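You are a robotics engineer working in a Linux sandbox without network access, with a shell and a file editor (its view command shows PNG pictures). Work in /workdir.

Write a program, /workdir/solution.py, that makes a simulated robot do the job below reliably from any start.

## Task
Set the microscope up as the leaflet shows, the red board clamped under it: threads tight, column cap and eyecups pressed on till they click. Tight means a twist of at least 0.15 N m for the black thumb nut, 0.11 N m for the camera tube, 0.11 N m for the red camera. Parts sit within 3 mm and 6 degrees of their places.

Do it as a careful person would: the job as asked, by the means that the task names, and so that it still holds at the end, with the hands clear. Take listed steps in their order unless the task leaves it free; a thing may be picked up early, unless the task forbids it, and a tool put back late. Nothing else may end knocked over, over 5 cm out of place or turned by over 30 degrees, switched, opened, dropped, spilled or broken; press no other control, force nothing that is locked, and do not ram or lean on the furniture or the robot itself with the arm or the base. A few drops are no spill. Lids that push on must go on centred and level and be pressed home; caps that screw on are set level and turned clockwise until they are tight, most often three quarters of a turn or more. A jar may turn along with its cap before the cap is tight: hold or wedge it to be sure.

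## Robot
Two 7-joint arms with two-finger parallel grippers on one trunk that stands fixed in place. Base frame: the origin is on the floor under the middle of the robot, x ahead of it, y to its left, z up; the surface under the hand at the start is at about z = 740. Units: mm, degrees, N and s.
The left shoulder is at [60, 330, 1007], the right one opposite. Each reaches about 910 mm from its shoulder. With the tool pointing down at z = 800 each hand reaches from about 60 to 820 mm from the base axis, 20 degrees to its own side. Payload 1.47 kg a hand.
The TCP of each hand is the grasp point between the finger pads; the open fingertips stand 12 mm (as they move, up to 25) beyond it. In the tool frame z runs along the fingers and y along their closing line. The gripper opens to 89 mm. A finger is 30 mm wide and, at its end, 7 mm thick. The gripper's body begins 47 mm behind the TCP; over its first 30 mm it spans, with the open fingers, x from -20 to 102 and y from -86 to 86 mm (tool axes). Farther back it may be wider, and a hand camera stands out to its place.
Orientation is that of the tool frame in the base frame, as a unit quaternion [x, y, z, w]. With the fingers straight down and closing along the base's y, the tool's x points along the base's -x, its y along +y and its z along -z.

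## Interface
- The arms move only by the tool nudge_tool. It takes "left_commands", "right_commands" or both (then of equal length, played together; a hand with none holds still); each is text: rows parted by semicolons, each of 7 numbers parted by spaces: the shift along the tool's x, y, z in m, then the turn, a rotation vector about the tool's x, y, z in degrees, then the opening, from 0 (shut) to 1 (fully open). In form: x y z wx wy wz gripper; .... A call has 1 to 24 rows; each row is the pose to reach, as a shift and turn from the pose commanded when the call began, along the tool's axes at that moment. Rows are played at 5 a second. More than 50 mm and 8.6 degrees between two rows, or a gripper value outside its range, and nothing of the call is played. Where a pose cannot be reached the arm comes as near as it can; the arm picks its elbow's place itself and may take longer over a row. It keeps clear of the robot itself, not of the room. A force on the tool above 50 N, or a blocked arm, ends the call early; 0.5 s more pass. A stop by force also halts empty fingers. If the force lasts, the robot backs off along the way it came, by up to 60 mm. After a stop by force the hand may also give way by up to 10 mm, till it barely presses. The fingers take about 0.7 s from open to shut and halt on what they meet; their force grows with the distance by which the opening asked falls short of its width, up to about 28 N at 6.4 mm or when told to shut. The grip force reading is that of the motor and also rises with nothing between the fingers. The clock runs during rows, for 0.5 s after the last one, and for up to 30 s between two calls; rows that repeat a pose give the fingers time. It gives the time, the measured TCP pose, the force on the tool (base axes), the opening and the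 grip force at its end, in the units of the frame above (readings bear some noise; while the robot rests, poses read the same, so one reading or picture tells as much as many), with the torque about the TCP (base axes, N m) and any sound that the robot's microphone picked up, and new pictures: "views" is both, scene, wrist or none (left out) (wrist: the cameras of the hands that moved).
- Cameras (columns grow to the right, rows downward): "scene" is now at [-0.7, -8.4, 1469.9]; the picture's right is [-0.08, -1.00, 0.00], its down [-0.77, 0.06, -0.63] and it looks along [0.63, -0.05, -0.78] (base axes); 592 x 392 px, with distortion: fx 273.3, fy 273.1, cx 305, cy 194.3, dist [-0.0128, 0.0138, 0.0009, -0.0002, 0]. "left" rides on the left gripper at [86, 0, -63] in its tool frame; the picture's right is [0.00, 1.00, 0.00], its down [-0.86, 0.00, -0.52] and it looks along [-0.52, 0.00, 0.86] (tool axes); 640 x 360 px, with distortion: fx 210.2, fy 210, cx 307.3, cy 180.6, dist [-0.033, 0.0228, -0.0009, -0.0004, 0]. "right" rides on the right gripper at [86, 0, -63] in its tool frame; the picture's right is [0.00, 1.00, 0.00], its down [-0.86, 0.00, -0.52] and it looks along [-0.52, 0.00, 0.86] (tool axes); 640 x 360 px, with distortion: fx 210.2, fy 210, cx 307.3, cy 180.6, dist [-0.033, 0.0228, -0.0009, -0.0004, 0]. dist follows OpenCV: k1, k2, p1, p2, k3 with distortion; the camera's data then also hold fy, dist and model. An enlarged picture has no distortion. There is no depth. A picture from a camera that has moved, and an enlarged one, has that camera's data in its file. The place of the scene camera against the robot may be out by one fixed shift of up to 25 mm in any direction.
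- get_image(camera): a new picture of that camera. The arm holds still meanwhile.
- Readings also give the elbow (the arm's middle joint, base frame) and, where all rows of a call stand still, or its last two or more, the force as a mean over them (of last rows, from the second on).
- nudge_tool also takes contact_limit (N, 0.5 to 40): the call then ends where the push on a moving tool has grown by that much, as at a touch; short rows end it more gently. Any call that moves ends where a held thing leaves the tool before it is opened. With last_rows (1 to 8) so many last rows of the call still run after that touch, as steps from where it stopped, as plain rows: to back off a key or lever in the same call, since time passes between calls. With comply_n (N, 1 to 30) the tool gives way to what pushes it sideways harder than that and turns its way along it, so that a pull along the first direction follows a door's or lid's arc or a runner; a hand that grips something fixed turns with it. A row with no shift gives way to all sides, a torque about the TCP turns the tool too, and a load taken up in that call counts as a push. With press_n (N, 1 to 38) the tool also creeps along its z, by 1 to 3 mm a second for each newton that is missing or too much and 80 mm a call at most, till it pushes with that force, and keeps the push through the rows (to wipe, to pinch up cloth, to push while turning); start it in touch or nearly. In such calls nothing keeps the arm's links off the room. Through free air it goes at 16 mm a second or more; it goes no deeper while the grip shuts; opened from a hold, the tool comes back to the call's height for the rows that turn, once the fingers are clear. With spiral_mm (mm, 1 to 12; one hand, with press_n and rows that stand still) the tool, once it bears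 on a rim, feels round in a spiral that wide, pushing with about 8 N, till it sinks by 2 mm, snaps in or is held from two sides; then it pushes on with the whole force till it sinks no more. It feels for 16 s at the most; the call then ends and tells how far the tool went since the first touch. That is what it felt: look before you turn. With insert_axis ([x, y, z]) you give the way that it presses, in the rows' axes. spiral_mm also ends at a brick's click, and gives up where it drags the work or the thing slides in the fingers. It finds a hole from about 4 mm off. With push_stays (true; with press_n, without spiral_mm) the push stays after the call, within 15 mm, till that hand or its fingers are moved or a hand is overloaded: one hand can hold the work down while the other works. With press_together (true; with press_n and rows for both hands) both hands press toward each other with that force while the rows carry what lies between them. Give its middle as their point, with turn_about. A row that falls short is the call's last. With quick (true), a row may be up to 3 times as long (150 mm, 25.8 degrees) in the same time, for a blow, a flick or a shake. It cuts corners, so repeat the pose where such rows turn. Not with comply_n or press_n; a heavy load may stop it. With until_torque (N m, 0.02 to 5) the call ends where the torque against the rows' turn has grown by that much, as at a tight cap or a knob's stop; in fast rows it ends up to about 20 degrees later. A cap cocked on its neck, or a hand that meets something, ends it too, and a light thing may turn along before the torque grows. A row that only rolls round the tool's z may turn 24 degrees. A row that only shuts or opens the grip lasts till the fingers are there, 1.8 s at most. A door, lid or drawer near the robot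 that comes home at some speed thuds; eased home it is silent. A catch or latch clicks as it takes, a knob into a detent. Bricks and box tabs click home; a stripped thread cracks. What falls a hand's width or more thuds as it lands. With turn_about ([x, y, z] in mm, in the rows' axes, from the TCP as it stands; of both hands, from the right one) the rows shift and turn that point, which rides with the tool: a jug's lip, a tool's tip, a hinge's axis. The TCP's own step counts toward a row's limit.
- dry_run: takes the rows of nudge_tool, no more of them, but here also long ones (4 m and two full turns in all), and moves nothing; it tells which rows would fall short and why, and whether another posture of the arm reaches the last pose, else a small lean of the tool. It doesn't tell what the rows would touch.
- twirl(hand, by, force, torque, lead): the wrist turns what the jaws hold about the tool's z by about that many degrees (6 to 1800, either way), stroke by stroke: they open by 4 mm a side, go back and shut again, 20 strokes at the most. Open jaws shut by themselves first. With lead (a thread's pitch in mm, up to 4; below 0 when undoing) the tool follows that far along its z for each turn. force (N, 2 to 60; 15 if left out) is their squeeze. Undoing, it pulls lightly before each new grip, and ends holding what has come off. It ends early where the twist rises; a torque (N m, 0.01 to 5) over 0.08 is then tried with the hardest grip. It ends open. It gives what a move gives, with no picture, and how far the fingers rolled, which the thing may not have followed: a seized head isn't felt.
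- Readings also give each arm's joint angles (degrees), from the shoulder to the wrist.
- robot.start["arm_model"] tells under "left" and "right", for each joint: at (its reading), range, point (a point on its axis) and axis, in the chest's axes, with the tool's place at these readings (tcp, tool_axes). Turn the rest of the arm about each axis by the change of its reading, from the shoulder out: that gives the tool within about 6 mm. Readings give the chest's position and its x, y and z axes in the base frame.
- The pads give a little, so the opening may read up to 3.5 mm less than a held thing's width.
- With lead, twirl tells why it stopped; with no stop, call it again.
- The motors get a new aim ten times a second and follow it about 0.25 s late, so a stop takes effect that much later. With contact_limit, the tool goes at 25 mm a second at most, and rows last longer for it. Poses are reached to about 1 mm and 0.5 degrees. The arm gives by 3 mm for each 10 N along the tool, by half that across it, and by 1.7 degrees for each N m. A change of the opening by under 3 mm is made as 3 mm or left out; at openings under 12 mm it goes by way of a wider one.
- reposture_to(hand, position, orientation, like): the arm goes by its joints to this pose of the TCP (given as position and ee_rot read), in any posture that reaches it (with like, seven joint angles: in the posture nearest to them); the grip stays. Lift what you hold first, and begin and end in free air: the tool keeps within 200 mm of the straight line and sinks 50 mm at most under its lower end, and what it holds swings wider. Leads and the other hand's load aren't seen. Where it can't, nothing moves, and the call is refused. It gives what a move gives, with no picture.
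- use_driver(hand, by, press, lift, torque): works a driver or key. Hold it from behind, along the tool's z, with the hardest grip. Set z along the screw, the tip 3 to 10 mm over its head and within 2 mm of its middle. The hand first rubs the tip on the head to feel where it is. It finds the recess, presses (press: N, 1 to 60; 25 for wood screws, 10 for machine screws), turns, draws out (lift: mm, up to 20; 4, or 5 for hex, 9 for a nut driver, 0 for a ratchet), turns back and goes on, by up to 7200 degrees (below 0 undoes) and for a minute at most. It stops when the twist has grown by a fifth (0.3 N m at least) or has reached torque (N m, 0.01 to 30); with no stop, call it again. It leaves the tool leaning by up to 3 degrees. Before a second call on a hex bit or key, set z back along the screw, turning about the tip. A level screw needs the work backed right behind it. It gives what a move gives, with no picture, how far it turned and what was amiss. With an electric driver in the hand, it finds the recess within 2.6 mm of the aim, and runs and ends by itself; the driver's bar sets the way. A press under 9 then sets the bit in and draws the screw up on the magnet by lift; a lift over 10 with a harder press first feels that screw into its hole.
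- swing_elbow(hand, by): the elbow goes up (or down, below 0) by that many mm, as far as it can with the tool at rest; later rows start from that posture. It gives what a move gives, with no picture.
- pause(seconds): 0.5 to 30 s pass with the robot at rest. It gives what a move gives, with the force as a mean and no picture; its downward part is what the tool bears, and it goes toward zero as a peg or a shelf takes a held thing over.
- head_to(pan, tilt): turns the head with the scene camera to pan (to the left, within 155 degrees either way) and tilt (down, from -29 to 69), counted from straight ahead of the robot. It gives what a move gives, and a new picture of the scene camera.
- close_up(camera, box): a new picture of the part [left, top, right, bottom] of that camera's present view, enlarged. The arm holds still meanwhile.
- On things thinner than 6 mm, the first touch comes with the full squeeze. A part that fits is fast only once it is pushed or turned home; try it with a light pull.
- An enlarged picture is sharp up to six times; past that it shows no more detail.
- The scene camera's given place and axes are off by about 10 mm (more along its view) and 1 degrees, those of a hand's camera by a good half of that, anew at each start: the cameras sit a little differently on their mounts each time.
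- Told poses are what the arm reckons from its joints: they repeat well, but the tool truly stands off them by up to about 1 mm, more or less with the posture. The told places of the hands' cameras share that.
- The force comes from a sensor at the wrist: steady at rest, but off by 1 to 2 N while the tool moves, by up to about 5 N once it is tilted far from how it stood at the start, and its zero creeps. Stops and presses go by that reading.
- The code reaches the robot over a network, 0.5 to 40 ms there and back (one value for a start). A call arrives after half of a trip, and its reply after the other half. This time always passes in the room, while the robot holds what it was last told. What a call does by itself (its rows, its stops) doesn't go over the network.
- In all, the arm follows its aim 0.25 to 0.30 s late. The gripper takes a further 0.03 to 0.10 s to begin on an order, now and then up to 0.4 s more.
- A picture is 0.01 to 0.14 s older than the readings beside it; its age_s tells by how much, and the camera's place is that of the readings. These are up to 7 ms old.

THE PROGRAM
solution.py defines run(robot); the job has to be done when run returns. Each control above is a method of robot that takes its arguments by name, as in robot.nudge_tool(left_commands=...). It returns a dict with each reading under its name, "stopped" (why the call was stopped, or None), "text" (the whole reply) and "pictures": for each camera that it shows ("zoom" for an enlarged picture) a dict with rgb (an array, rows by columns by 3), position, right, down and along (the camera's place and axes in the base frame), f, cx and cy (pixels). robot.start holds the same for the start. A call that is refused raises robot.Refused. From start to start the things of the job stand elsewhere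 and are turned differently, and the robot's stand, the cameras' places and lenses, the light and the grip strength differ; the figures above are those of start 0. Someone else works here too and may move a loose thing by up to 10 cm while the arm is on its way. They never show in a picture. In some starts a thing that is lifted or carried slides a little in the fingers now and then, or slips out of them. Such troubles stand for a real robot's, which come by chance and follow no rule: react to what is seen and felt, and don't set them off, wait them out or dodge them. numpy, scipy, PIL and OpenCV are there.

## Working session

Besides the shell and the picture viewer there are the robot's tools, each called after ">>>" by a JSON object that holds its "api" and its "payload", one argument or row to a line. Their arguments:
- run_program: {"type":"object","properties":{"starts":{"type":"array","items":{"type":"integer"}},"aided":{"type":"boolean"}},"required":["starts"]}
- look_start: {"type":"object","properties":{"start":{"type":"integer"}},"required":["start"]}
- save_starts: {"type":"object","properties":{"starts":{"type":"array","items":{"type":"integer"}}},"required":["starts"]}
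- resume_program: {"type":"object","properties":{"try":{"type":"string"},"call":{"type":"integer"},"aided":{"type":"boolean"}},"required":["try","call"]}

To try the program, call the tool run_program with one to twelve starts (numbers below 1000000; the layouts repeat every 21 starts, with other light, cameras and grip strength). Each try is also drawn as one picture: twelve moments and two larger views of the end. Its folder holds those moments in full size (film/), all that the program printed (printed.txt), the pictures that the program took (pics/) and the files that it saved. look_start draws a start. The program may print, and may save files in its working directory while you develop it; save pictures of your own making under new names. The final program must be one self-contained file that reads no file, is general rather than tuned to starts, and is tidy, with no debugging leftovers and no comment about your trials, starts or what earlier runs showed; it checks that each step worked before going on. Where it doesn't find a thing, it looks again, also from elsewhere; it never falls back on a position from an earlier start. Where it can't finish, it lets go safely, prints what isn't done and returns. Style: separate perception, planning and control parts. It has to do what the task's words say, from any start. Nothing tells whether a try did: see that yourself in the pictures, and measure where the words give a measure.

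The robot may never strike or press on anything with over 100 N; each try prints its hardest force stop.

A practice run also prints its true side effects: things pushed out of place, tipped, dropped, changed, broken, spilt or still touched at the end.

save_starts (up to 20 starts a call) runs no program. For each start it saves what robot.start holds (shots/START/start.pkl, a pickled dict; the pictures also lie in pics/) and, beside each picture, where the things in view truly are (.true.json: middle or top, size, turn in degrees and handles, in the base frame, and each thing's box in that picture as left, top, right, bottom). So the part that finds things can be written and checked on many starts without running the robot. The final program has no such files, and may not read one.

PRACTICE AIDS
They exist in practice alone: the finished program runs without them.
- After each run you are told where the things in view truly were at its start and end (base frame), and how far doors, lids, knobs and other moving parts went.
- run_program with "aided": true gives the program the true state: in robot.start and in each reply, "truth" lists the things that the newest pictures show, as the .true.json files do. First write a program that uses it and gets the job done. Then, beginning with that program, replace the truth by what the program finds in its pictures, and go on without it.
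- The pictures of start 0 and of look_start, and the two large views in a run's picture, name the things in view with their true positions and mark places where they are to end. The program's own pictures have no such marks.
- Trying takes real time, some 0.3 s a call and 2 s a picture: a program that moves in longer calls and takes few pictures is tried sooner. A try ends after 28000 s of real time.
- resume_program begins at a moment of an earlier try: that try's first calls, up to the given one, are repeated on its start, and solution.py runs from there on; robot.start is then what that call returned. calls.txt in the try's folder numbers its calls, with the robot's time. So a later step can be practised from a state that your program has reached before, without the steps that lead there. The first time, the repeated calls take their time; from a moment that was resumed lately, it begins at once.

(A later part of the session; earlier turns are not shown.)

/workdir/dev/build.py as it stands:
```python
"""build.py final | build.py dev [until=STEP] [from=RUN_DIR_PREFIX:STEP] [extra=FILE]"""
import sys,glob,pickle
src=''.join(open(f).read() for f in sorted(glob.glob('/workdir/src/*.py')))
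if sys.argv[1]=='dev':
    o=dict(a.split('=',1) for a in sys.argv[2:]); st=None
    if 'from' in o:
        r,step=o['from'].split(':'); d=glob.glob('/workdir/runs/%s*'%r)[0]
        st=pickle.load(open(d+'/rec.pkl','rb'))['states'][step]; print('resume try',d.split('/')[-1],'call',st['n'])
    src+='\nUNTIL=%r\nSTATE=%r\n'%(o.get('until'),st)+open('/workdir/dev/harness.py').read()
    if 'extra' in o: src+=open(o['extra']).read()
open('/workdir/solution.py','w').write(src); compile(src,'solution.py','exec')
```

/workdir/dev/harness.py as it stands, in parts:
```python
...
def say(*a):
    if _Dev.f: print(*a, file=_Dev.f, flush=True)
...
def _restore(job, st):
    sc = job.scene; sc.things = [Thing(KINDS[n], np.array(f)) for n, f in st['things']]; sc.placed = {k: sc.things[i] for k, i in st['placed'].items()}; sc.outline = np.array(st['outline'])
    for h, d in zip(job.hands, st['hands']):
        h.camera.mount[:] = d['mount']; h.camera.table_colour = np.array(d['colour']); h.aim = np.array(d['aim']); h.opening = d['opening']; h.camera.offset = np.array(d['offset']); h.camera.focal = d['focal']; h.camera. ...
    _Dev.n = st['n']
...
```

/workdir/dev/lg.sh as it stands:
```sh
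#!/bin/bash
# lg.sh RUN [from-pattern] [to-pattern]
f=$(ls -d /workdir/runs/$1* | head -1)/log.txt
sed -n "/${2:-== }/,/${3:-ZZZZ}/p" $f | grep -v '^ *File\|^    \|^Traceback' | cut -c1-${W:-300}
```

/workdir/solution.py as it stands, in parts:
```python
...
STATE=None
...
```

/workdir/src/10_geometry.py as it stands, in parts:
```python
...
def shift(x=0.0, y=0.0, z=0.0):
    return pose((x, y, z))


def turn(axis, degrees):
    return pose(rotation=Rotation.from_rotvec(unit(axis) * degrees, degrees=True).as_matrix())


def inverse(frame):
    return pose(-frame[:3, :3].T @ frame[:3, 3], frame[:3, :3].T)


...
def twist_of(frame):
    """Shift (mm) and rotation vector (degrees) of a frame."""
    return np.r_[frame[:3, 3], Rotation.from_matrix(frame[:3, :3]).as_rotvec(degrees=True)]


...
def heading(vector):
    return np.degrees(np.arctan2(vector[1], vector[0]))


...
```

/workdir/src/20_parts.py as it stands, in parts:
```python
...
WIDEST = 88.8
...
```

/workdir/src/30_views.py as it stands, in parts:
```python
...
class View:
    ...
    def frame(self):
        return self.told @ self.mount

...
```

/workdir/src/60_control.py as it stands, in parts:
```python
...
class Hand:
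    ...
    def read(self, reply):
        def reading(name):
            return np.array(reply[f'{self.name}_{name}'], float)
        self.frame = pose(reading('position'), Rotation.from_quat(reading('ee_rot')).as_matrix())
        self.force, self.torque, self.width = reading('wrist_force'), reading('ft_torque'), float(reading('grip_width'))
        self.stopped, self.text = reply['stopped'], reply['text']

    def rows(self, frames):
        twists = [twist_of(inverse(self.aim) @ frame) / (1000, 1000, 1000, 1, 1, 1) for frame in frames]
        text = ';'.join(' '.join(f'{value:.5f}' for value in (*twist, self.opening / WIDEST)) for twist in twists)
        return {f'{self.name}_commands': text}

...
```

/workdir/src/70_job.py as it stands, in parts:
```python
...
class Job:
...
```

```bash
cd /workdir/dev; W=230 ./lg.sh 014_start1 "== left nut" "== right nut"
```

```text
== left nut  call 117  real 231s
 plan 16.5s left w24 g0/0.3 (452,-28,740 l0 r134 o38)>(601,4,783 l0 r135 o31)
  #118 t233 nudge l14 p(451.2 -27.7 910.6) F(-0.6 0.3 0.1) T(-0.06 -0.08 0.01) w88.8 g0  
 refit nut True (452.6 -28.9 746.5) tilt 0.0 d (0.4 -0.7 0.0) a0.0 q(0.51 0.48) shot 39
  #120 t235 nudge l3 p(452.0 -29.2 834.4) F(-0.3 0.3 0.0) T(-0.05 -0.04 0.01) w38.0 g0  
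 refit nut True (452.9 -28.9 746.5) tilt 0.0 d (0.3 0.0 -0.0) a0.0 q(0.53 0.57) shot 40
  #122 t236 nudge l2 p(452.7 -28.0 800.2) F(-0.3 0.3 0.3) T(-0.05 -0.04 0.01) w38.0 g0  
  #123 t239 nudge l10 p(452.3 -29.7 770.1) F(-0.3 0.2 0.4) T(-0.04 -0.03 0.01) w38.0 g0 {'contact_limit': 6} 
  #124 t240 nudge l1 p(452.3 -29.7 770.1) F(-0.6 0.1 0.0) T(-0.03 -0.06 0.00) w24.0 g27  
  #125 t242 nudge l5 p(452.6 -29.4 810.3) F(-0.4 0.4 -0.4) T(-0.08 -0.05 0.00) w24.0 g28  
  #126 t245 nudge l12 p(601.5 3.9 850.0) F(-0.3 0.0 0.4) T(-0.02 -0.04 0.01) w24.0 g28  
 held True (-0.1 0.0 0.6 -0.0 -1.3 -0.0) q(0.34 0.21 0.25) shot 41
 stand True base (601.4 -39.7 740.0 -0.0 0.0 -0.3) q(0.56) shot 43
 placed holder True (-0.1 0.1 0.0 0.2 -0.1 0.0) q(0.70) shot 44
  #129 t247 nudge l2 p(602.2 3.5 830.5) F(-0.5 0.4 -0.1) T(-0.06 -0.07 0.00) w24.0 g28  
  #130 t249 nudge l13 p(602.1 3.3 820.6) F(-0.3 0.4 0.0) T(-0.09 -0.11 0.00) w24.0 g28 {'contact_limit': 5} stopped in row 8 (left hand): TOUCH
 lower left 6.2
  #131 t255 nudge l24 p(601.2 3.8 820.5) F(-0.3 1.0 -0.1) T(-0.09 -0.05 0.03) w24.0 g28 {'until_torque': 0.195} 
  #132 t256 nudge l1 p(601.2 3.7 820.5) F(-0.2 0.4 0.0) T(-0.07 -0.03 0.00) w30.8 g0  
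  #133 t259 nudge l13 p(601.9 3.1 820.4) F(-0.3 0.3 0.2) T(-0.07 -0.03 0.00) w30.8 g0  
  #134 t260 nudge l1 p(602.1 3.6 820.6) F(-0.3 -0.3 0.1) T(-0.10 -0.11 0.02) w24.0 g28  
  #135 t265 nudge l24 p(601.6 3.9 820.3) F(-0.6 0.4 0.1) T(-0.02 -0.04 0.03) w24.0 g28 {'until_torque': 0.195} 
  #136 t266 nudge l1 p(601.6 3.8 820.5) F(-0.4 0.3 0.1) T(-0.05 -0.05 0.01) w30.8 g0  
  #137 t269 nudge l13 p(602.2 3.5 819.4) F(-0.5 0.6 0.4) T(-0.10 -0.07 0.01) w30.8 g0  
  #138 t270 nudge l1 p(602.1 3.7 819.9) F(-0.5 0.3 0.6) T(-0.08 -0.07 0.00) w24.0 g28  
  #139 t276 nudge l24 p(601.3 4.1 820.0) F(-0.5 0.8 -0.1) T(-0.05 -0.05 0.01) w24.0 g28 {'until_torque': 0.195} 
  #140 t277 nudge l1 p(601.4 4.0 820.1) F(-0.5 0.6 0.0) T(-0.11 -0.06 0.00) w30.8 g0  
  #141 t280 nudge l13 p(602.1 3.3 819.1) F(-1.0 0.5 0.2) T(-0.09 -0.15 0.01) w30.8 g0  
  #142 t281 nudge l1 p(602.2 3.6 819.6) F(-0.3 0.1 0.2) T(-0.05 -0.08 0.02) w24.0 g28  
  #143 t286 nudge l24 p(601.7 3.9 819.4) F(-0.8 0.8 0.0) T(-0.06 -0.10 0.01) w24.0 g28 {'until_torque': 0.195} 
  #144 t287 nudge l1 p(601.7 3.9 819.5) F(-0.5 0.5 -0.1) T(-0.10 -0.07 0.00) w30.8 g0  
  #145 t290 nudge l13 p(602.0 3.2 819.1) F(-0.4 0.1 0.1) T(-0.04 -0.04 0.01) w30.8 g0  
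  #146 t291 nudge l1 p(602.4 3.5 819.3) F(-0.8 0.2 0.0) T(-0.09 -0.07 -0.01) w24.0 g28  
  #147 t297 nudge l24 p(601.4 4.0 819.0) F(-0.7 0.6 0.0) T(-0.09 -0.10 0.02) w24.0 g28 {'until_torque': 0.195} 
  #148 t298 nudge l1 p(601.4 4.0 819.1) F(-0.5 0.4 0.2) T(-0.09 -0.07 0.01) w30.8 g0  
  #149 t301 nudge l13 p(602.5 3.4 818.9) F(-1.0 1.0 0.5) T(-0.18 -0.14 0.02) w30.8 g0  
  #150 t302 nudge l1 p(602.3 3.2 819.0) F(-0.8 0.4 0.1) T(-0.12 -0.08 0.01) w24.0 g27  
  #151 t308 nudge l24 p(601.0 3.8 818.8) F(0.2 0.3 -0.4) T(-0.08 -0.09 0.02) w24.0 g27 {'until_torque': 0.195} 
  #152 t309 nudge l1 p(600.9 3.8 818.8) F(-0.7 0.6 -0.2) T(-0.11 -0.10 0.01) w30.8 g0  
  #153 t312 nudge l13 p(602.8 3.9 818.0) F(-0.6 0.3 0.2) T(-0.06 -0.09 0.00) w30.8 g0  
  #154 t313 nudge l1 p(602.6 3.6 818.1) F(-0.8 -0.3 0.1) T(-0.10 -0.05 0.01) w24.0 g28  
  #155 t318 nudge l24 p(601.5 3.9 817.7) F(-0.8 0.6 0.1) T(-0.09 -0.10 0.01) w24.0 g28 {'until_torque': 0.195} 
  #156 t319 nudge l1 p(601.5 3.9 817.8) F(-0.6 0.6 0.2) T(-0.10 -0.10 0.01) w30.8 g0  
  #157 t322 nudge l13 p(602.3 3.6 818.2) F(-0.6 0.5 -0.1) T(-0.10 -0.08 0.01) w30.8 g0  
  #158 t323 nudge l1 p(602.1 3.4 818.1) F(-0.8 0.2 0.2) T(-0.07 -0.10 0.01) w24.0 g27  
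  #159 t329 nudge l24 p(601.3 4.0 817.8) F(-0.1 0.8 -0.1) T(-0.11 -0.10 0.01) w24.0 g28 {'until_torque': 0.195} 
  #160 t330 nudge l1 p(601.3 3.9 817.8) F(-0.6 0.6 0.0) T(-0.12 -0.09 0.00) w30.8 g0  
  #161 t333 nudge l13 p(602.5 4.2 817.3) F(-0.9 0.6 -0.1) T(-0.09 -0.14 0.00) w30.8 g0  
  #162 t334 nudge l1 p(602.5 4.0 817.7) F(-0.5 0.6 0.0) T(-0.15 -0.09 0.01) w24.0 g28  
  #163 t339 nudge l24 p(601.3 4.0 817.7) F(-1.0 0.8 -0.1) T(-0.08 -0.13 0.01) w24.0 g28 {'until_torque': 0.195} 
  #164 t340 nudge l1 p(601.3 4.0 817.8) F(-0.8 0.8 0.2) T(-0.14 -0.13 0.00) w30.8 g0  
  #165 t343 nudge l13 p(602.4 4.2 817.5) F(-0.5 0.8 0.4) T(-0.13 -0.09 0.01) w30.8 g0  
  #166 t344 nudge l1 p(602.5 3.1 817.6) F(-0.7 0.8 0.7) T(-0.10 -0.10 0.01) w24.0 g28  
  #167 t350 nudge l24 p(601.0 4.0 817.1) F(-0.1 0.6 0.1) T(0.03 -0.09 0.00) w24.0 g28 {'until_torque': 0.195} 
  #168 t350 nudge l1 p(601.0 3.8 817.1) F(-0.6 0.6 0.0) T(-0.11 -0.11 0.00) w30.8 g0  
  #169 t354 nudge l13 p(602.0 3.7 817.2) F(-0.8 0.2 -0.1) T(-0.05 -0.11 0.00) w30.8 g0  
  #170 t355 nudge l1 p(602.1 3.8 817.3) F(-0.4 0.9 0.2) T(-0.13 -0.09 0.01) w24.0 g28  
  #171 t360 nudge l24 p(601.2 4.0 817.1) F(0.1 0.6 0.3) T(0.05 -0.09 0.02) w24.0 g28 {'until_torque': 0.195} 
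  #172 t361 nudge l1 p(601.2 4.0 817.1) F(-0.4 0.6 0.0) T(-0.11 -0.06 -0.01) w30.8 g0  
  #173 t364 nudge l13 p(602.2 3.3 816.4) F(-1.0 0.9 0.4) T(-0.16 -0.16 0.01) w30.8 g0  
  #174 t365 nudge l1 p(602.3 3.2 816.7) F(-0.7 0.1 0.3) T(-0.15 -0.11 -0.01) w24.0 g28  
  #175 t371 nudge l24 p(601.2 3.8 816.5) F(-0.5 0.9 0.2) T(-0.15 -0.06 0.02) w24.0 g28 {'until_torque': 0.195} 
  #176 t372 nudge l1 p(601.2 3.7 816.6) F(-0.7 0.8 0.2) T(-0.14 -0.10 0.00) w30.8 g0  
  #177 t375 nudge l13 p(602.3 3.7 815.9) F(-0.5 0.5 0.0) T(-0.10 -0.09 0.00) w30.8 g0  
  #178 t376 nudge l1 p(602.2 3.3 815.9) F(-0.8 0.1 0.0) T(-0.13 -0.10 0.01) w24.0 g28  
  #179 t381 nudge l24 p(601.3 3.8 815.9) F(-1.4 0.9 0.1) T(-0.05 -0.18 0.02) w24.0 g28 {'until_torque': 0.195} 
  #180 t382 nudge l1 p(601.3 3.7 816.0) F(-1.0 0.6 0.1) T(-0.10 -0.16 0.00) w30.8 g0  
  #181 t385 nudge l13 p(602.1 3.7 815.2) F(-1.0 0.5 -0.1) T(-0.09 -0.15 0.01) w30.8 g0  
  #182 t386 nudge l1 p(602.0 3.7 815.9) F(-1.1 0.6 -0.1) T(-0.10 -0.16 0.02) w24.0 g28  
  #183 t392 nudge l24 p(601.5 4.3 815.8) F(-0.9 0.8 0.2) T(-0.06 -0.11 0.02) w24.0 g28 {'until_torque': 0.195} 
  #184 t392 nudge l1 p(601.6 4.3 815.9) F(-0.9 0.3 0.1) T(-0.05 -0.13 0.00) w30.8 g0  
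  #185 t396 nudge l13 p(602.7 3.5 816.4) F(-0.6 0.5 0.1) T(-0.11 -0.09 0.00) w30.8 g0  
  #186 t397 nudge l1 p(602.5 3.4 816.0) F(-1.1 0.3 0.2) T(-0.12 -0.13 -0.01) w24.0 g28  
  #187 t402 nudge l24 p(601.4 3.9 815.8) F(0.0 0.8 1.4) T(-0.15 -0.19 0.01) w24.0 g28 {'until_torque': 0.195} 
  #188 t403 nudge l1 p(601.0 4.0 815.3) F(-0.8 0.6 0.1) T(-0.10 -0.12 0.00) w30.8 g0  
  #189 t406 nudge l13 p(602.2 3.5 815.8) F(-0.7 0.1 -0.3) T(-0.06 -0.09 0.00) w30.8 g0  
  #190 t407 nudge l1 p(602.1 3.2 815.3) F(-1.4 0.4 0.3) T(-0.13 -0.05 -0.02) w24.0 g28  
  #191 t413 nudge l24 p(601.2 3.9 815.2) F(-1.0 0.8 0.2) T(-0.10 -0.11 0.00) w24.0 g28 {'until_torque': 0.195} 
  #192 t414 nudge l1 p(601.3 3.9 815.3) F(-0.6 0.9 0.0) T(-0.15 -0.09 0.00) w30.8 g0  
  #193 t417 nudge l13 p(602.0 3.4 815.1) F(-1.0 0.9 0.0) T(-0.14 -0.15 0.00) w30.8 g0  
  #194 t418 nudge l1 p(602.1 3.7 815.1) F(-0.6 1.4 -0.2) T(-0.19 -0.11 0.01) w24.0 g28  
  #195 t419 nudge l1 p(602.0 3.6 815.1) F(-0.7 0.9 -0.3) T(-0.14 -0.10 0.00) w30.8 g0  
  #196 t420 nudge l5 p(601.4 4.8 874.5) F(-0.7 0.7 -0.2) T(-0.13 -0.11 0.01) w30.8 g0  
 placed nut True (-0.1 -1.4 -0.6 0.6 -0.1 0.4) q(0.47) shot 45
 check felt (0.2 0.0 6.1 -0.1 -0.1 0.0) seen (0.1 -1.3 5.6 0.5 -0.2 -0.0) q(0.47) shot 45
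  #198 t424 nudge l15 p(301.2 481.2 1059.1) F(-0.4 0.6 -0.1) T(-0.10 -0.07 -0.01) w30.8 g0  
  #199 t425 repos l1 p(300.2 480.1 1059.3) F(-0.7 0.6 0.1) T(-0.10 -0.10 0.00) w30.8 g0  
== right nut  call 199  real 487s
```

View /workdir/runs/014_start1/film.png

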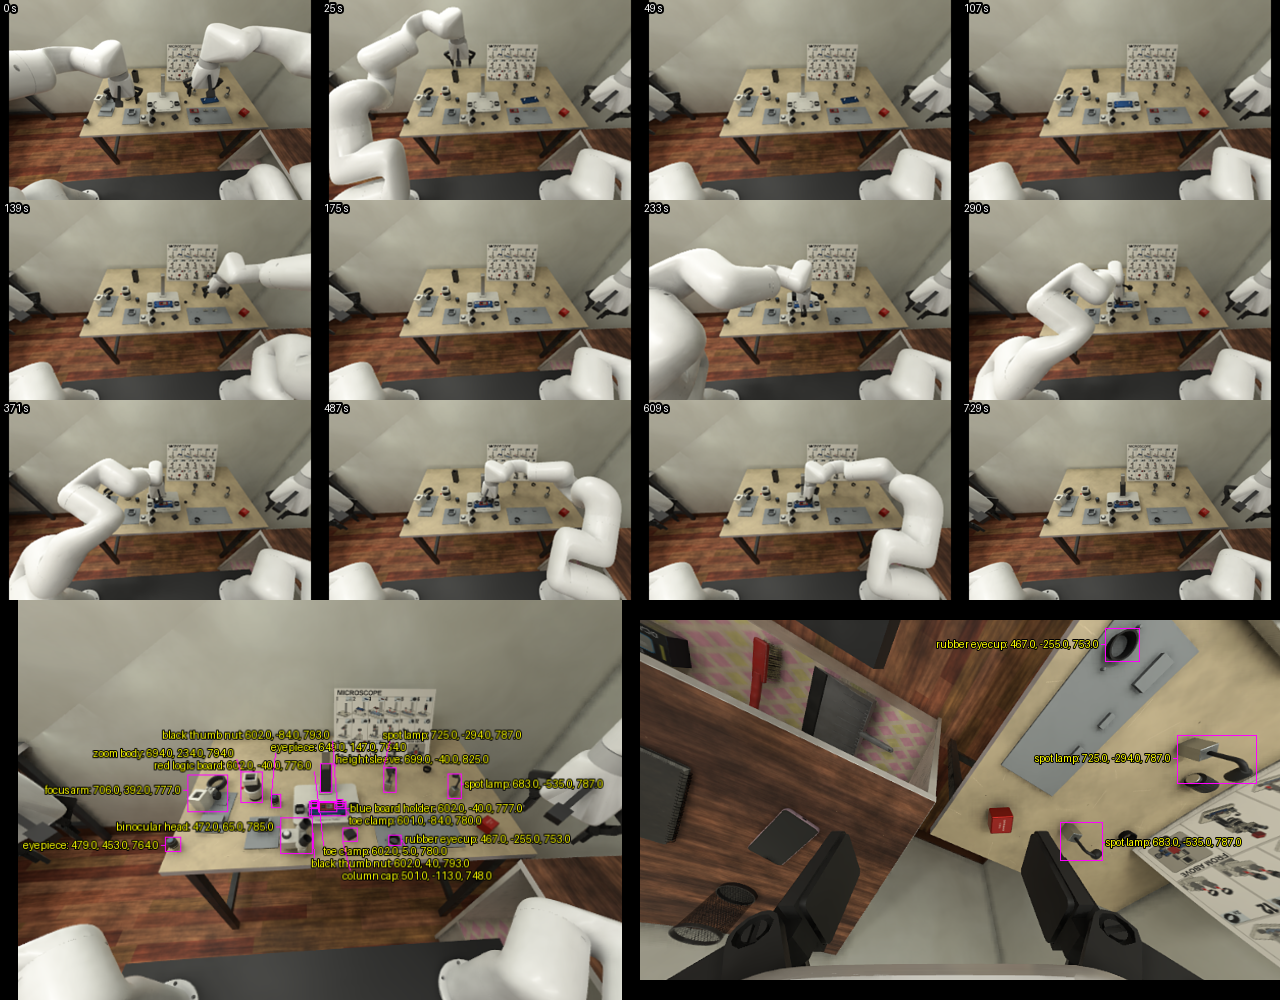

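```bash
cd /workdir/dev; export OMP_NUM_THREADS=1 OPENBLAS_NUM_THREADS=1; W=200 ./lg.sh 014_start1 "== right nut" "ZZZ" | grep -v "nudge r1 \|nudge r13\|nudge r24" | cut -c1-220 | head -70; W=200 ./lg.sh 014_start1 "== board" "== left nut" | grep "==\|check\|lower\|plan \|TROUBLE\|spiral"; python3 sh.py 014_start1 41 44 45 45r 52 52r g1.6
```

```text
== right nut  call 199  real 487s
 plan 2.4s right w24 g0/0.3 (630,-208,740 l0 r35 o38)>(601,-83,783 l0 r54 o31)
  #200 t430 nudge r12 p(630.1 -208.4 909.5) F(0.1 -0.4 0.1) T(0.07 0.01 0.03) w88.8 g0  
 refit nut True (630.0 -207.7 746.5) tilt 0.0 d (-0.3 1.2 -0.0) a0.0 q(0.58 0.53) shot 46
  #202 t432 nudge r3 p(630.3 -207.9 835.5) F(-0.4 -0.2 0.0) T(0.04 -0.05 0.01) w38.0 g0  
 refit nut True (630.2 -207.5 746.5) tilt 0.0 d (0.2 0.2 0.0) a0.0 q(0.57 0.57) shot 47
  #204 t434 nudge r2 p(630.3 -206.5 801.0) F(-0.1 0.2 0.5) T(-0.01 0.00 0.01) w38.0 g0  
  #205 t436 nudge r10 p(629.9 -207.1 769.5) F(-0.2 0.0 -0.1) T(0.01 -0.03 0.02) w38.0 g0 {'contact_limit': 6} 
  #207 t439 nudge r5 p(629.9 -208.0 810.6) F(-0.3 -0.2 -0.1) T(0.03 -0.05 0.01) w23.6 g28  
  #208 t442 nudge r11 p(602.4 -84.1 849.8) F(-0.2 0.1 0.0) T(-0.02 -0.03 0.01) w23.6 g28  
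 held True (-0.8 -0.1 0.8 0.0 -0.3 0.0) q(0.51) shot 48
 stand True base (600.7 -38.7 740.0 -0.0 0.0 -0.5) q(0.46) shot 50
 placed holder True (0.2 0.1 0.0 -0.3 -0.3 -0.1) q(0.65) shot 51
  #211 t444 nudge r2 p(599.1 -82.1 831.0) F(0.0 -0.1 -0.1) T(0.02 -0.01 0.01) w23.6 g28  
 lower left 6.0
  #278 t616 nudge r4 p(600.0 -81.8 876.1) F(0.1 0.2 -0.2) T(-0.03 0.03 0.02) w30.4 g0  
 placed nut True (-1.0 1.1 -0.6 -0.2 -0.2 0.1) q(0.60) shot 52
 check felt (0.2 -0.8 5.6 -0.0 0.1 -0.0) seen (-0.8 0.3 5.0 -0.3 -0.1 0.0) q(0.60) shot 52
  #280 t620 nudge r14 p(299.8 -478.9 1061.5) F(0.0 0.4 -0.3) T(-0.06 0.03 0.04) w30.4 g0  
  #281 t621 repos r1 p(299.9 -479.0 1061.6) F(0.1 0.2 -0.3) T(-0.02 0.03 0.02) w30.4 g0  
== sleeve  call 281  real 712s
 plan 0.1s left w38 g42/1.7 (894,181,740 l42 r166 o52)>(697,-39,769 l41 r217 o45)
  #282 t626 nudge l21 p(803.7 216.6 947.9) F(-0.3 0.9 0.2) T(-0.12 -0.06 -0.05) w88.4 g0  
 refit sleeve False (894.6 181.1 795.0) tilt 0.0 d (0.0 0.0 0.0) a0.0 q(0.85) shot 53
 !! TROUBLE it is not where it was
  #284 t628 nudge l1 p(803.7 216.4 947.9) F(-0.2 0.6 0.0) T(-0.08 -0.06 -0.02) w88.4 g0  
  #285 t629 nudge l2 p(772.6 228.5 984.2) F(-0.3 1.2 0.1) T(-0.15 -0.06 -0.07) w88.4 g0  
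  #286 t634 nudge l21 p(298.9 478.8 1060.0) F(-0.1 1.1 -0.3) T(-0.19 -0.02 -0.01) w88.4 g0  
  #287 t635 repos l1 p(299.1 479.7 1060.1) F(-0.2 0.7 -0.3) T(-0.14 -0.05 -0.01) w88.4 g0  
  #288 t637 nudge l9 p(516.5 509.7 1049.6) F(-0.1 1.2 -0.5) T(-0.21 -0.04 0.00) w88.4 g0  
  #290 t639 nudge l6 p(515.9 300.0 1050.1) F(0.3 1.1 0.1) T(-0.17 0.01 -0.01) w88.4 g0  
  #292 t641 nudge l6 p(515.2 88.7 1051.2) F(-0.5 0.3 0.0) T(-0.08 -0.08 -0.01) w88.4 g0  
  #294 t643 nudge l5 p(685.0 90.1 1049.4) F(-0.2 0.8 -0.1) T(-0.16 -0.05 -0.02) w88.4 g0  
  #296 t645 nudge l6 p(684.7 298.5 1050.3) F(0.0 0.9 0.0) T(-0.15 -0.01 -0.03) w88.4 g0  
  #298 t647 nudge l6 p(684.7 510.1 1050.3) F(-0.1 0.7 -0.1) T(-0.11 -0.04 -0.02) w88.4 g0  
  #300 t651 nudge l11 p(300.7 480.8 1059.8) F(0.0 0.7 0.0) T(-0.12 -0.03 -0.01) w88.4 g0  
  #301 t652 repos l1 p(300.9 480.5 1060.3) F(-0.4 0.8 -0.1) T(-0.14 -0.07 -0.02) w88.4 g0  
  #302 t654 nudge r9 p(516.4 -560.7 1049.5) F(0.1 0.1 -0.3) T(-0.04 0.03 0.02) w88.8 g0  
  #304 t656 nudge r6 p(515.5 -339.6 1049.8) F(0.2 0.3 -0.4) T(-0.04 0.04 0.02) w88.8 g0  
  #306 t659 nudge r6 p(515.6 -121.4 1051.4) F(-0.1 0.4 -0.3) T(-0.05 -0.01 0.02) w88.8 g0  
  #308 t661 nudge r5 p(685.0 -119.2 1049.5) F(-0.1 0.2 -0.5) T(-0.02 -0.01 0.02) w88.8 g0  
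  #310 t664 nudge r6 p(684.8 -338.5 1048.6) F(-0.4 0.0 -0.5) T(0.00 -0.07 0.02) w88.8 g0  
  #312 t666 nudge r6 p(684.6 -560.7 1050.2) F(-0.5 -0.1 -0.6) T(0.00 -0.07 0.01) w88.8 g0  
  #314 t669 nudge r11 p(299.4 -479.6 1060.6) F(0.5 0.3 -0.2) T(-0.03 0.08 0.02) w88.8 g0  
  #315 t670 repos r1 p(299.8 -480.2 1060.6) F(0.2 -0.1 -0.4) T(0.00 0.04 0.02) w88.8 g0  
 survey 1s 24 leaflet(954 -303 870) t0; base(636 -39 850) t0; tray(504 -347 749) t0; rest(626 356 749) t0; nest(526 181 753) t0; holder(601 -39 777) t0; board(601 -39 776) t0; nut(600 -82 795) t0; nut
 mounts ['(2.79 -2.76 -0.23 0.41 -0.02 0.18)', '(2.76 7.72 -1.01 -0.44 0.42 -0.18)']
 plan 0.1s left w38 g42/1.7 (894,181,740 l42 r166 o52)>(697,-39,769 l41 r217 o45)
  #316 t677 nudge l21 p(802.5 215.7 946.3) F(-0.3 0.7 0.0) T(-0.12 -0.07 -0.04) w88.4 g0  
 refit sleeve True (893.7 179.6 795.0) tilt 0.0 d (-0.9 -1.5 -0.0) a0.1 q(0.82 0.69) shot 66
  #318 t679 nudge l3 p(849.0 196.9 889.7) F(-0.2 1.1 0.0) T(-0.16 -0.06 -0.07) w52.4 g0  
 refit sleeve True (894.0 180.2 795.0) tilt 0.0 d (0.4 0.6 0.0) a0.0 q(0.51 0.49) shot 67
  #320 t680 nudge l2 p(870.9 189.9 864.9) F(0.2 0.7 0.5) T(-0.10 0.04 -0.05) w52.4 g0  
  #321 t683 nudge l10 p(889.6 182.2 842.6) F(-0.3 1.0 0.2) T(-0.15 -0.05 -0.07) w52.4 g0 {'contact_limit': 6} 
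  #322 t685 nudge l1 p(889.9 180.5 842.8) F(0.0 0.7 0.3) T(-0.09 0.00 -0.04) w38.0 g27  
  #323 t686 nudge l5 p(889.6 180.9 883.3) F(0.3 0.9 -1.0) T(-0.14 -0.01 -0.09) w38.0 g28  
  #324 t690 nudge l16 p(693.6 -39.6 1084.3) F(-0.2 0.8 -0.6) T(-0.13 0.01 -0.05) w38.0 g28  
 held True (2.7 -0.1 1.0 -0.0 0.1 0.0) q(0.33 0.28 0.24) shot 68
 stand True base (602.3 -41.6 740.0 0.0 -0.0 -0.3) q(0.65) shot 70
  #327 t692 nudge l2 p(692.7 -42.0 1063.0) F(0.1 0.8 -0.8) T(-0.13 0.01 -0.05) w38.0 g28  
  #328 t699 nudge l20 p(693.2 -40.4 939.5) F(0.4 2.7 -1.4) T(-0.01 -0.08 -0.01) w38.0 g27 {'contact_limit': 5} stopped in row 12 (left hand): TOUCH
 lower left 67.7
  #329 t712 nudge l3 p(692.9 -40.3 872.3) F(0.5 1.6 -0.2) T(0.01 -0.07 0.00) w38.0 g28 {'press_n': 10, 'spiral_mm': 4} the left tool went since the first touch: [0.1, 0.3, -0.3] | stopped in row 3 (le
  #330 t712 nudge l1 p(692.9 -40.2 872.4) F(0.0 1.0 0.1) T(-0.01 -0.04 0.00) w38.0 g28  
  #331 t713 nudge l1 p(693.0 -39.8 877.3) F(0.1 1.3 -1.1) T(-0.14 -0.12 -0.08) w38.0 g28  
  #332 t715 nudge l6 p(693.2 -40.1 872.5) F(-0.2 0.8 0.5) T(-0.06 -0.07 -0.02) w38.0 g27 {'contact_limit': 5} stopped in row 6 (left hand): TOUCH
 lower left 0.7
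  #333 t716 nudge l1 p(693.2 -40.1 872.5) F(-0.1 0.9 0.4) T(-0.08 -0.05 -0.05) w38.0 g28  
  #334 t717 nudge l1 p(693.2 -40.1 872.4) F(-0.5 0.8 0.0) T(-0.12 -0.07 -0.05) w45.2 g0  
  #335 t719 nudge l4 p(652.7 -38.7 917.4) F(0.0 0.7 0.4) T(-0.12 0.00 -0.06) w45.2 g0  
== board  call 55  real 130s
 plan 0.1s right w34 g0/0.0 (540,-252,753 l0 r99 o48)>(602,-38,776 l0 r118 o41)
 lower left -0.8
 check felt (-0.0 -0.2 -0.7 -0.2 0.0 0.1) seen (-0.0 -0.6 0.4 -0.7 0.0 -0.0) q(0.89) shot 24
== left clamp  call 74  real 155s
 plan 0.4s right w34 g7/0.6 (540,-332,753 l8 r181 o48)>(602,5,779 l7 r212 o41)
 lower left 15.7
  #88 t161 nudge r3 p(609.2 5.7 803.8) F(-0.7 -0.3 0.2) T(0.04 -0.08 0.02) w34.0 g28 {'press_n': 10, 'spiral_mm': 4} the right tool went since the first touch: [-3.4, 1.1, -18.7] | stopped in row 3 (r
 lower left -0.5
 check felt (-1.9 1.0 1.0 0.2 0.3 0.1) seen (-1.8 0.9 1.0 0.2 0.8 1.2) q(0.96) shot 31
== right clamp  call 97  real 196s
 plan 0.5s right w34 g0/0.0 (539,-399,753 l3 r172 o48)>(604,-83,779 l0 r24 o41)
 lower left -2.1
 check felt (0.6 0.2 -2.0 -0.1 -0.3 0.0) seen (1.9 -0.4 -1.6 -0.4 -1.4 0.1) q(0.84) shot 38
== left nut  call 117  real 231s
```

View /tmp/m.png

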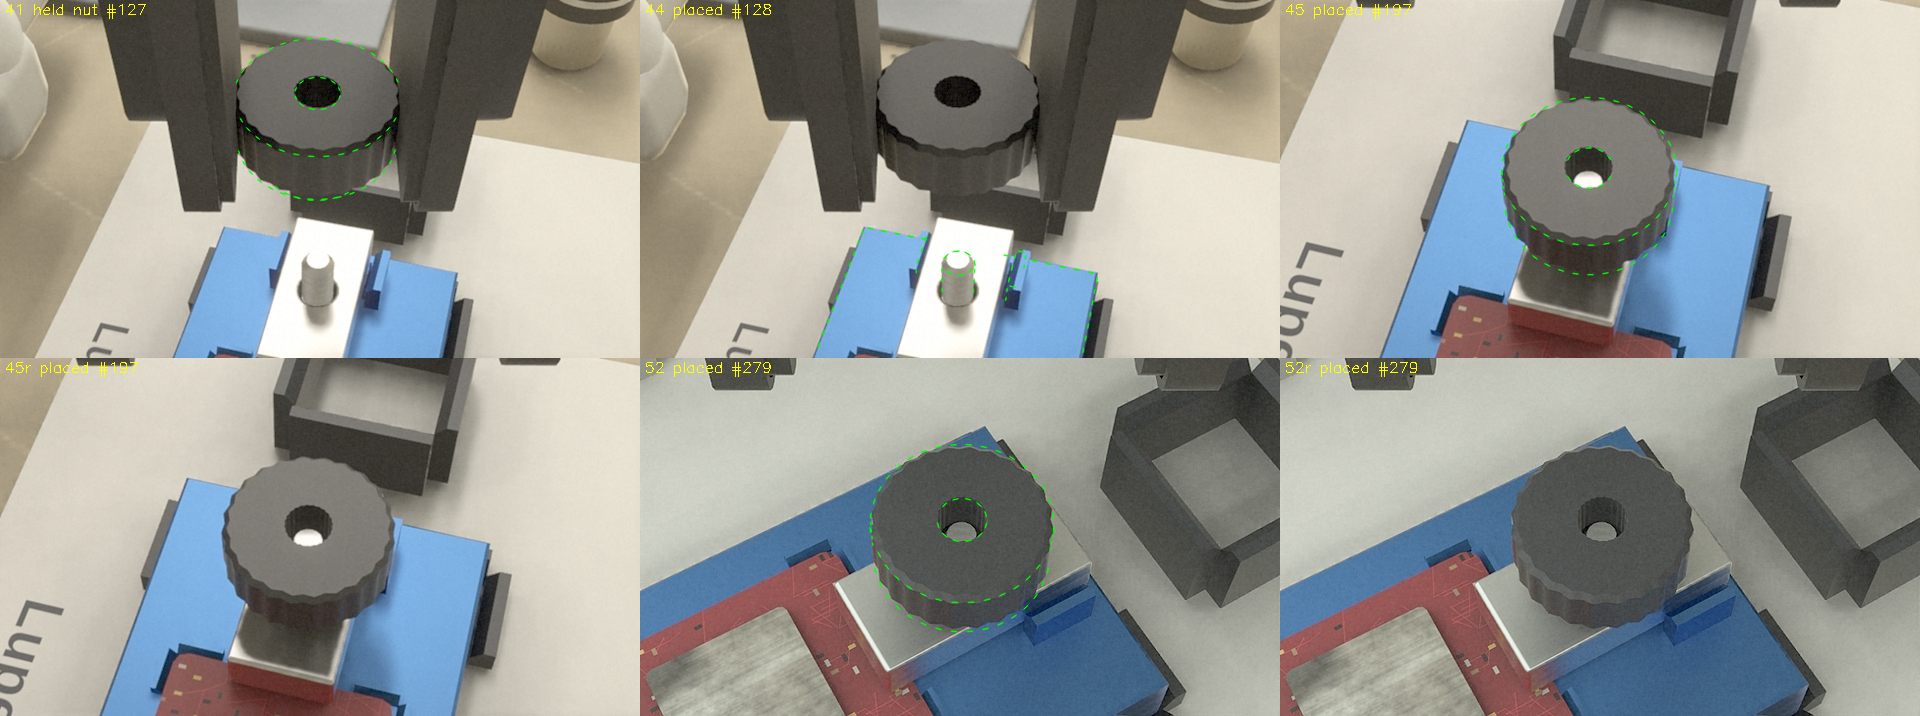

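```bash
cd /workdir/dev; sed -n 128,133p ../runs/014_start1/calls.txt | cut -c1-150; cat > x1.py <<'E'

def _run(robot):
    job = Job(robot); _restore(job, STATE); h = job.hands[0]; h.aim = h.frame; h.opening = 0
    for k in range(7):
        r = robot.twirl(hand='left', by=360, lead=1.0, torque=0.2); h.read(r); h.aim = h.frame
        say('   joints', r['left_joint angles'], 'yaw', heading(h.frame[:3,0]))
        robot.close_up(camera='left', box=[240,110,380,190])
E
python3 build.py dev "from=014_start1:left nut" extra=x1.py
```

```text
128 245.5 s close_up
129 247.2 s nudge_tool
130 249.3 s nudge_tool
131 254.7 s nudge_tool
132 255.7 s nudge_tool
133 258.9 s nudge_tool
resume try 014_start1 call 117
```

>>> {"api": "resume_program", "payload": {
  "try": "014_start1",
  "call": 130
}}

```text
start 1: the program ran to its end; ended at 310 s after 14 calls; force stops 0; side effects: none; picture: runs/015_start1/film.png
truly, at the start (base frame, mm): blue board holder middle [643.0, -396.0, 757.0], turned 98.0 degrees; red logic board middle [542.0, -252.0, 755.0], turned -91.0 degrees; toe clamp middle [541.0, -332.0, 757.0], turned -91.0 degrees; toe clamp middle [540.0, -399.0, 757.0], turned -91.0 degrees; height sleeve middle [895.0, 180.0, 795.0], turned 159.0 degrees; focus arm middle [706.0, 392.0, 777.0], turned 71.0 degrees; zoom body middle [694.0, 234.0, 794.0], turned 2.0 degrees; binocular head middle [472.0, 65.0, 785.0], turned 0.0 degrees; eyepiece middle [479.0, 453.0, 764.0], turned 7.0 degrees; eyepiece middle [649.0, 147.0, 764.0], turned -34.0 degrees; spot lamp middle [683.0, -535.0, 787.0], turned 14.0 degrees; spot lamp middle [725.0, -294.0, 787.0], turned -32.0 degrees; black thumb nut middle [453.0, -28.0, 746.0], turned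 -55.0 degrees; black thumb nut middle [631.0, -208.0, 746.0], turned 43.0 degrees; column cap middle [501.0, -113.0, 748.0], turned -153.0 degrees; rubber eyecup middle [467.0, -255.0, 753.0], turned 91.0 degrees
truly, at the end (base frame, mm): blue board holder middle [613.0, -45.0, 777.0], turned 95.0 degrees; red logic board middle [613.0, -46.0, 776.0], turned -85.0 degrees; toe clamp middle [609.0, -2.0, 780.0], turned -85.0 degrees; toe clamp middle [617.0, -89.0, 780.0], turned 95.0 degrees; height sleeve middle [895.0, 180.0, 795.0], turned 159.0 degrees; focus arm middle [706.0, 392.0, 777.0], turned 71.0 degrees; zoom body middle [694.0, 234.0, 794.0], turned 2.0 degrees; binocular head middle [472.0, 65.0, 785.0], turned 0.0 degrees; eyepiece middle [479.0, 453.0, 764.0], turned 7.0 degrees; eyepiece middle [649.0, 147.0, 764.0], turned -34.0 degrees; spot lamp middle [683.0, -535.0, 787.0], turned 14.0 degrees; spot lamp middle [725.0, -294.0, 787.0], turned -32.0 degrees; black thumb nut middle [609.0, -2.0, 797.0], turned -48.0 degrees; black thumb nut middle [631.0, -208.0, 746.0], turned 43.0 degrees; column cap middle [501.0, -113.0, 748.0], turned -153.0 degrees; rubber eyecup middle [467.0, -255.0, 753.0], turned 91.0 degrees
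calls 131 placed 4 real 229s
```

```bash
cd /workdir/dev; cut -c1-420 ../runs/015_start1/log.txt; ls ../runs/015_start1/pics
```

```text
  #118 t297 twirl l1 p(584.3 -22.9 819.0) F(-0.6 0.4 -0.2) T(-0.10 -0.09 0.00) w0.0 g22 {'by': 360, 'lead': 1.0, 'torque': 0.2} fingers rolled: 100.0 | strokes: 2 | stopped: the grip shut on nothing
   joints [-105.5, -61.2, 115.9, 81.1, 56.5, 72.3, 12.6] yaw 7.223890591620836
  #120 t299 twirl l1 p(584.3 -22.9 819.0) F(-0.8 0.3 0.0) T(-0.09 -0.11 0.01) w0.0 g22 {'by': 360, 'lead': 1.0, 'torque': 0.2} fingers rolled: 0.0 | strokes: 0 | stopped: the jaws are shut, and hold nothing
   joints [-105.5, -61.2, 115.9, 81.1, 56.5, 72.3, 12.6] yaw 7.223890591620836
  #122 t302 twirl l1 p(584.3 -22.9 819.0) F(-0.5 0.3 -0.1) T(-0.07 -0.08 0.00) w0.0 g23 {'by': 360, 'lead': 1.0, 'torque': 0.2} fingers rolled: 0.0 | strokes: 0 | stopped: the jaws are shut, and hold nothing
   joints [-105.5, -61.2, 115.9, 81.1, 56.5, 72.3, 12.6] yaw 7.223890591620836
  #124 t304 twirl l1 p(584.3 -22.9 819.0) F(-0.7 0.4 0.0) T(-0.09 -0.10 0.00) w0.0 g23 {'by': 360, 'lead': 1.0, 'torque': 0.2} fingers rolled: 0.0 | strokes: 0 | stopped: the jaws are shut, and hold nothing
   joints [-105.5, -61.2, 115.9, 81.1, 56.5, 72.3, 12.6] yaw 7.223890591620836
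  #126 t306 twirl l1 p(584.3 -22.9 819.0) F(-0.7 0.5 0.1) T(-0.10 -0.11 0.01) w0.0 g23 {'by': 360, 'lead': 1.0, 'torque': 0.2} fingers rolled: 0.0 | strokes: 0 | stopped: the jaws are shut, and hold nothing
   joints [-105.5, -61.2, 115.9, 81.1, 56.5, 72.3, 12.6] yaw 7.223890591620836
  #128 t308 twirl l1 p(584.3 -22.9 819.0) F(-0.8 0.2 0.1) T(-0.06 -0.11 0.00) w0.0 g22 {'by': 360, 'lead': 1.0, 'torque': 0.2} fingers rolled: 0.0 | strokes: 0 | stopped: the jaws are shut, and hold nothing
   joints [-105.5, -61.2, 115.9, 81.1, 56.5, 72.3, 12.6] yaw 7.223890591620836
  #130 t310 twirl l1 p(584.3 -22.9 819.0) F(-0.8 0.4 0.1) T(-0.10 -0.12 0.00) w0.0 g23 {'by': 360, 'lead': 1.0, 'torque': 0.2} fingers rolled: 0.0 | strokes: 0 | stopped: the jaws are shut, and hold nothing
   joints [-105.5, -61.2, 115.9, 81.1, 56.5, 72.3, 12.6] yaw 7.223890591620836
160_zoom.json
160_zoom.png
162_zoom.json
162_zoom.png
164_zoom.json
164_zoom.png
166_zoom.json
166_zoom.png
168_zoom.json
168_zoom.png
170_zoom.json
170_zoom.png
172_zoom.json
172_zoom.png
```

```bash
cd /workdir/dev; cat > x1.py <<'E'

def _run(robot):
    job = Job(robot); _restore(job, STATE); h = job.hands[0]; h.aim = h.frame; h.opening = 0
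    start = h.frame.copy(); T0 = h.torque[2]
    def go(rows, **k):
        tw = [twist_of(inverse(h.aim) @ f) / (1000,1000,1000,1,1,1) for f, o in rows]
        txt = ';'.join(' '.join('%.5f' % v for v in (*t, o / WIDEST)) for t, (f, o) in zip(tw, rows))
        h.read(robot.nudge_tool(left_commands=txt, **k)); h.aim = h.frame if h.stopped else rows[-1][0]
    def at(a, z): return start @ turn(Z, a) @ shift(z=z)
    z = 0
    for k in range(34):
        n = 12 if k > 19 else 4
        go([(at(0, z), 0)] + [(at(90 * (i + 1) / n, z), 0) for i in range(n)], until_torque=0.08)
        if h.stopped: break
        z += 0.25
        go([(at(90, z - .25), 31)] + [(at(90 - 22.5 * (i + 1), z), 31) for i in range(4)])
    say('turned', k, twist_of(inverse(start) @ h.frame))
    go([(h.aim, 31)])
    a = twist_of(inverse(start) @ h.frame)[5]
    go([(at(a - a * (i + 1) / 5, z), 31) for i in range(5)])
    go([(at(0, z), 0)])
    for a in list(range(2, 31, 2)) + list(range(35, 91, 5)):
        go([(at(a, z), 0)]); say('   a', a, 'got %.1f' % twist_of(inverse(start) @ h.frame)[5], h.torque[2])
    go([(h.aim, 31)]); go([(h.aim @ shift(z=-30), 31), (h.aim @ shift(z=-60), 31)])
    robot.close_up(camera='left', box=[250,110,370,178])
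E
python3 build.py dev "from=014_start1:left nut" extra=x1.py
```

```text
resume try 014_start1 call 117
```

>>> {"api": "resume_program", "payload": {
  "try": "014_start1",
  "call": 130
}}

```text
start 1: the program ran to its end; ended at 379 s after 82 calls; force stops 0; side effects: none; picture: runs/016_start1/film.png
truly, at the start (base frame, mm): blue board holder middle [643.0, -396.0, 757.0], turned 98.0 degrees; red logic board middle [542.0, -252.0, 755.0], turned -91.0 degrees; toe clamp middle [541.0, -332.0, 757.0], turned -91.0 degrees; toe clamp middle [540.0, -399.0, 757.0], turned -91.0 degrees; height sleeve middle [895.0, 180.0, 795.0], turned 159.0 degrees; focus arm middle [706.0, 392.0, 777.0], turned 71.0 degrees; zoom body middle [694.0, 234.0, 794.0], turned 2.0 degrees; binocular head middle [472.0, 65.0, 785.0], turned 0.0 degrees; eyepiece middle [479.0, 453.0, 764.0], turned 7.0 degrees; eyepiece middle [649.0, 147.0, 764.0], turned -34.0 degrees; spot lamp middle [683.0, -535.0, 787.0], turned 14.0 degrees; spot lamp middle [725.0, -294.0, 787.0], turned -32.0 degrees; black thumb nut middle [453.0, -28.0, 746.0], turned -55.0 degrees; black thumb nut middle [631.0, -208.0, 746.0], turned 43.0 degrees; column cap middle [501.0, -113.0, 748.0], turned -153.0 degrees; rubber eyecup middle [467.0, -255.0, 753.0], turned 91.0 degrees
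truly, at the end (base frame, mm): blue board holder middle [602.0, -40.0, 777.0], turned 90.0 degrees; red logic board middle [602.0, -40.0, 776.0], turned -91.0 degrees; toe clamp middle [603.0, 5.0, 780.0], turned -90.0 degrees; toe clamp middle [603.0, -83.0, 780.0], turned 84.0 degrees; height sleeve middle [895.0, 180.0, 795.0], turned 159.0 degrees; focus arm middle [706.0, 392.0, 777.0], turned 71.0 degrees; zoom body middle [694.0, 234.0, 794.0], turned 2.0 degrees; binocular head middle [472.0, 65.0, 785.0], turned 0.0 degrees; eyepiece middle [649.0, 147.0, 764.0], turned -34.0 degrees; spot lamp middle [683.0, -535.0, 787.0], turned 14.0 degrees; spot lamp middle [725.0, -294.0, 787.0], turned -32.0 degrees; black thumb nut middle [602.0, 4.0, 791.0], turned -86.0 degrees; black thumb nut middle [631.0, -208.0, 746.0], turned 43.0 degrees; column cap middle [501.0, -113.0, 748.0], turned -153.0 degrees; rubber eyecup middle [467.0, -255.0, 753.0], turned 91.0 degrees; rubber eyecup middle [818.0, -484.0, 747.0], turned -117.0 degrees
calls 199 placed 4 real 171s
```

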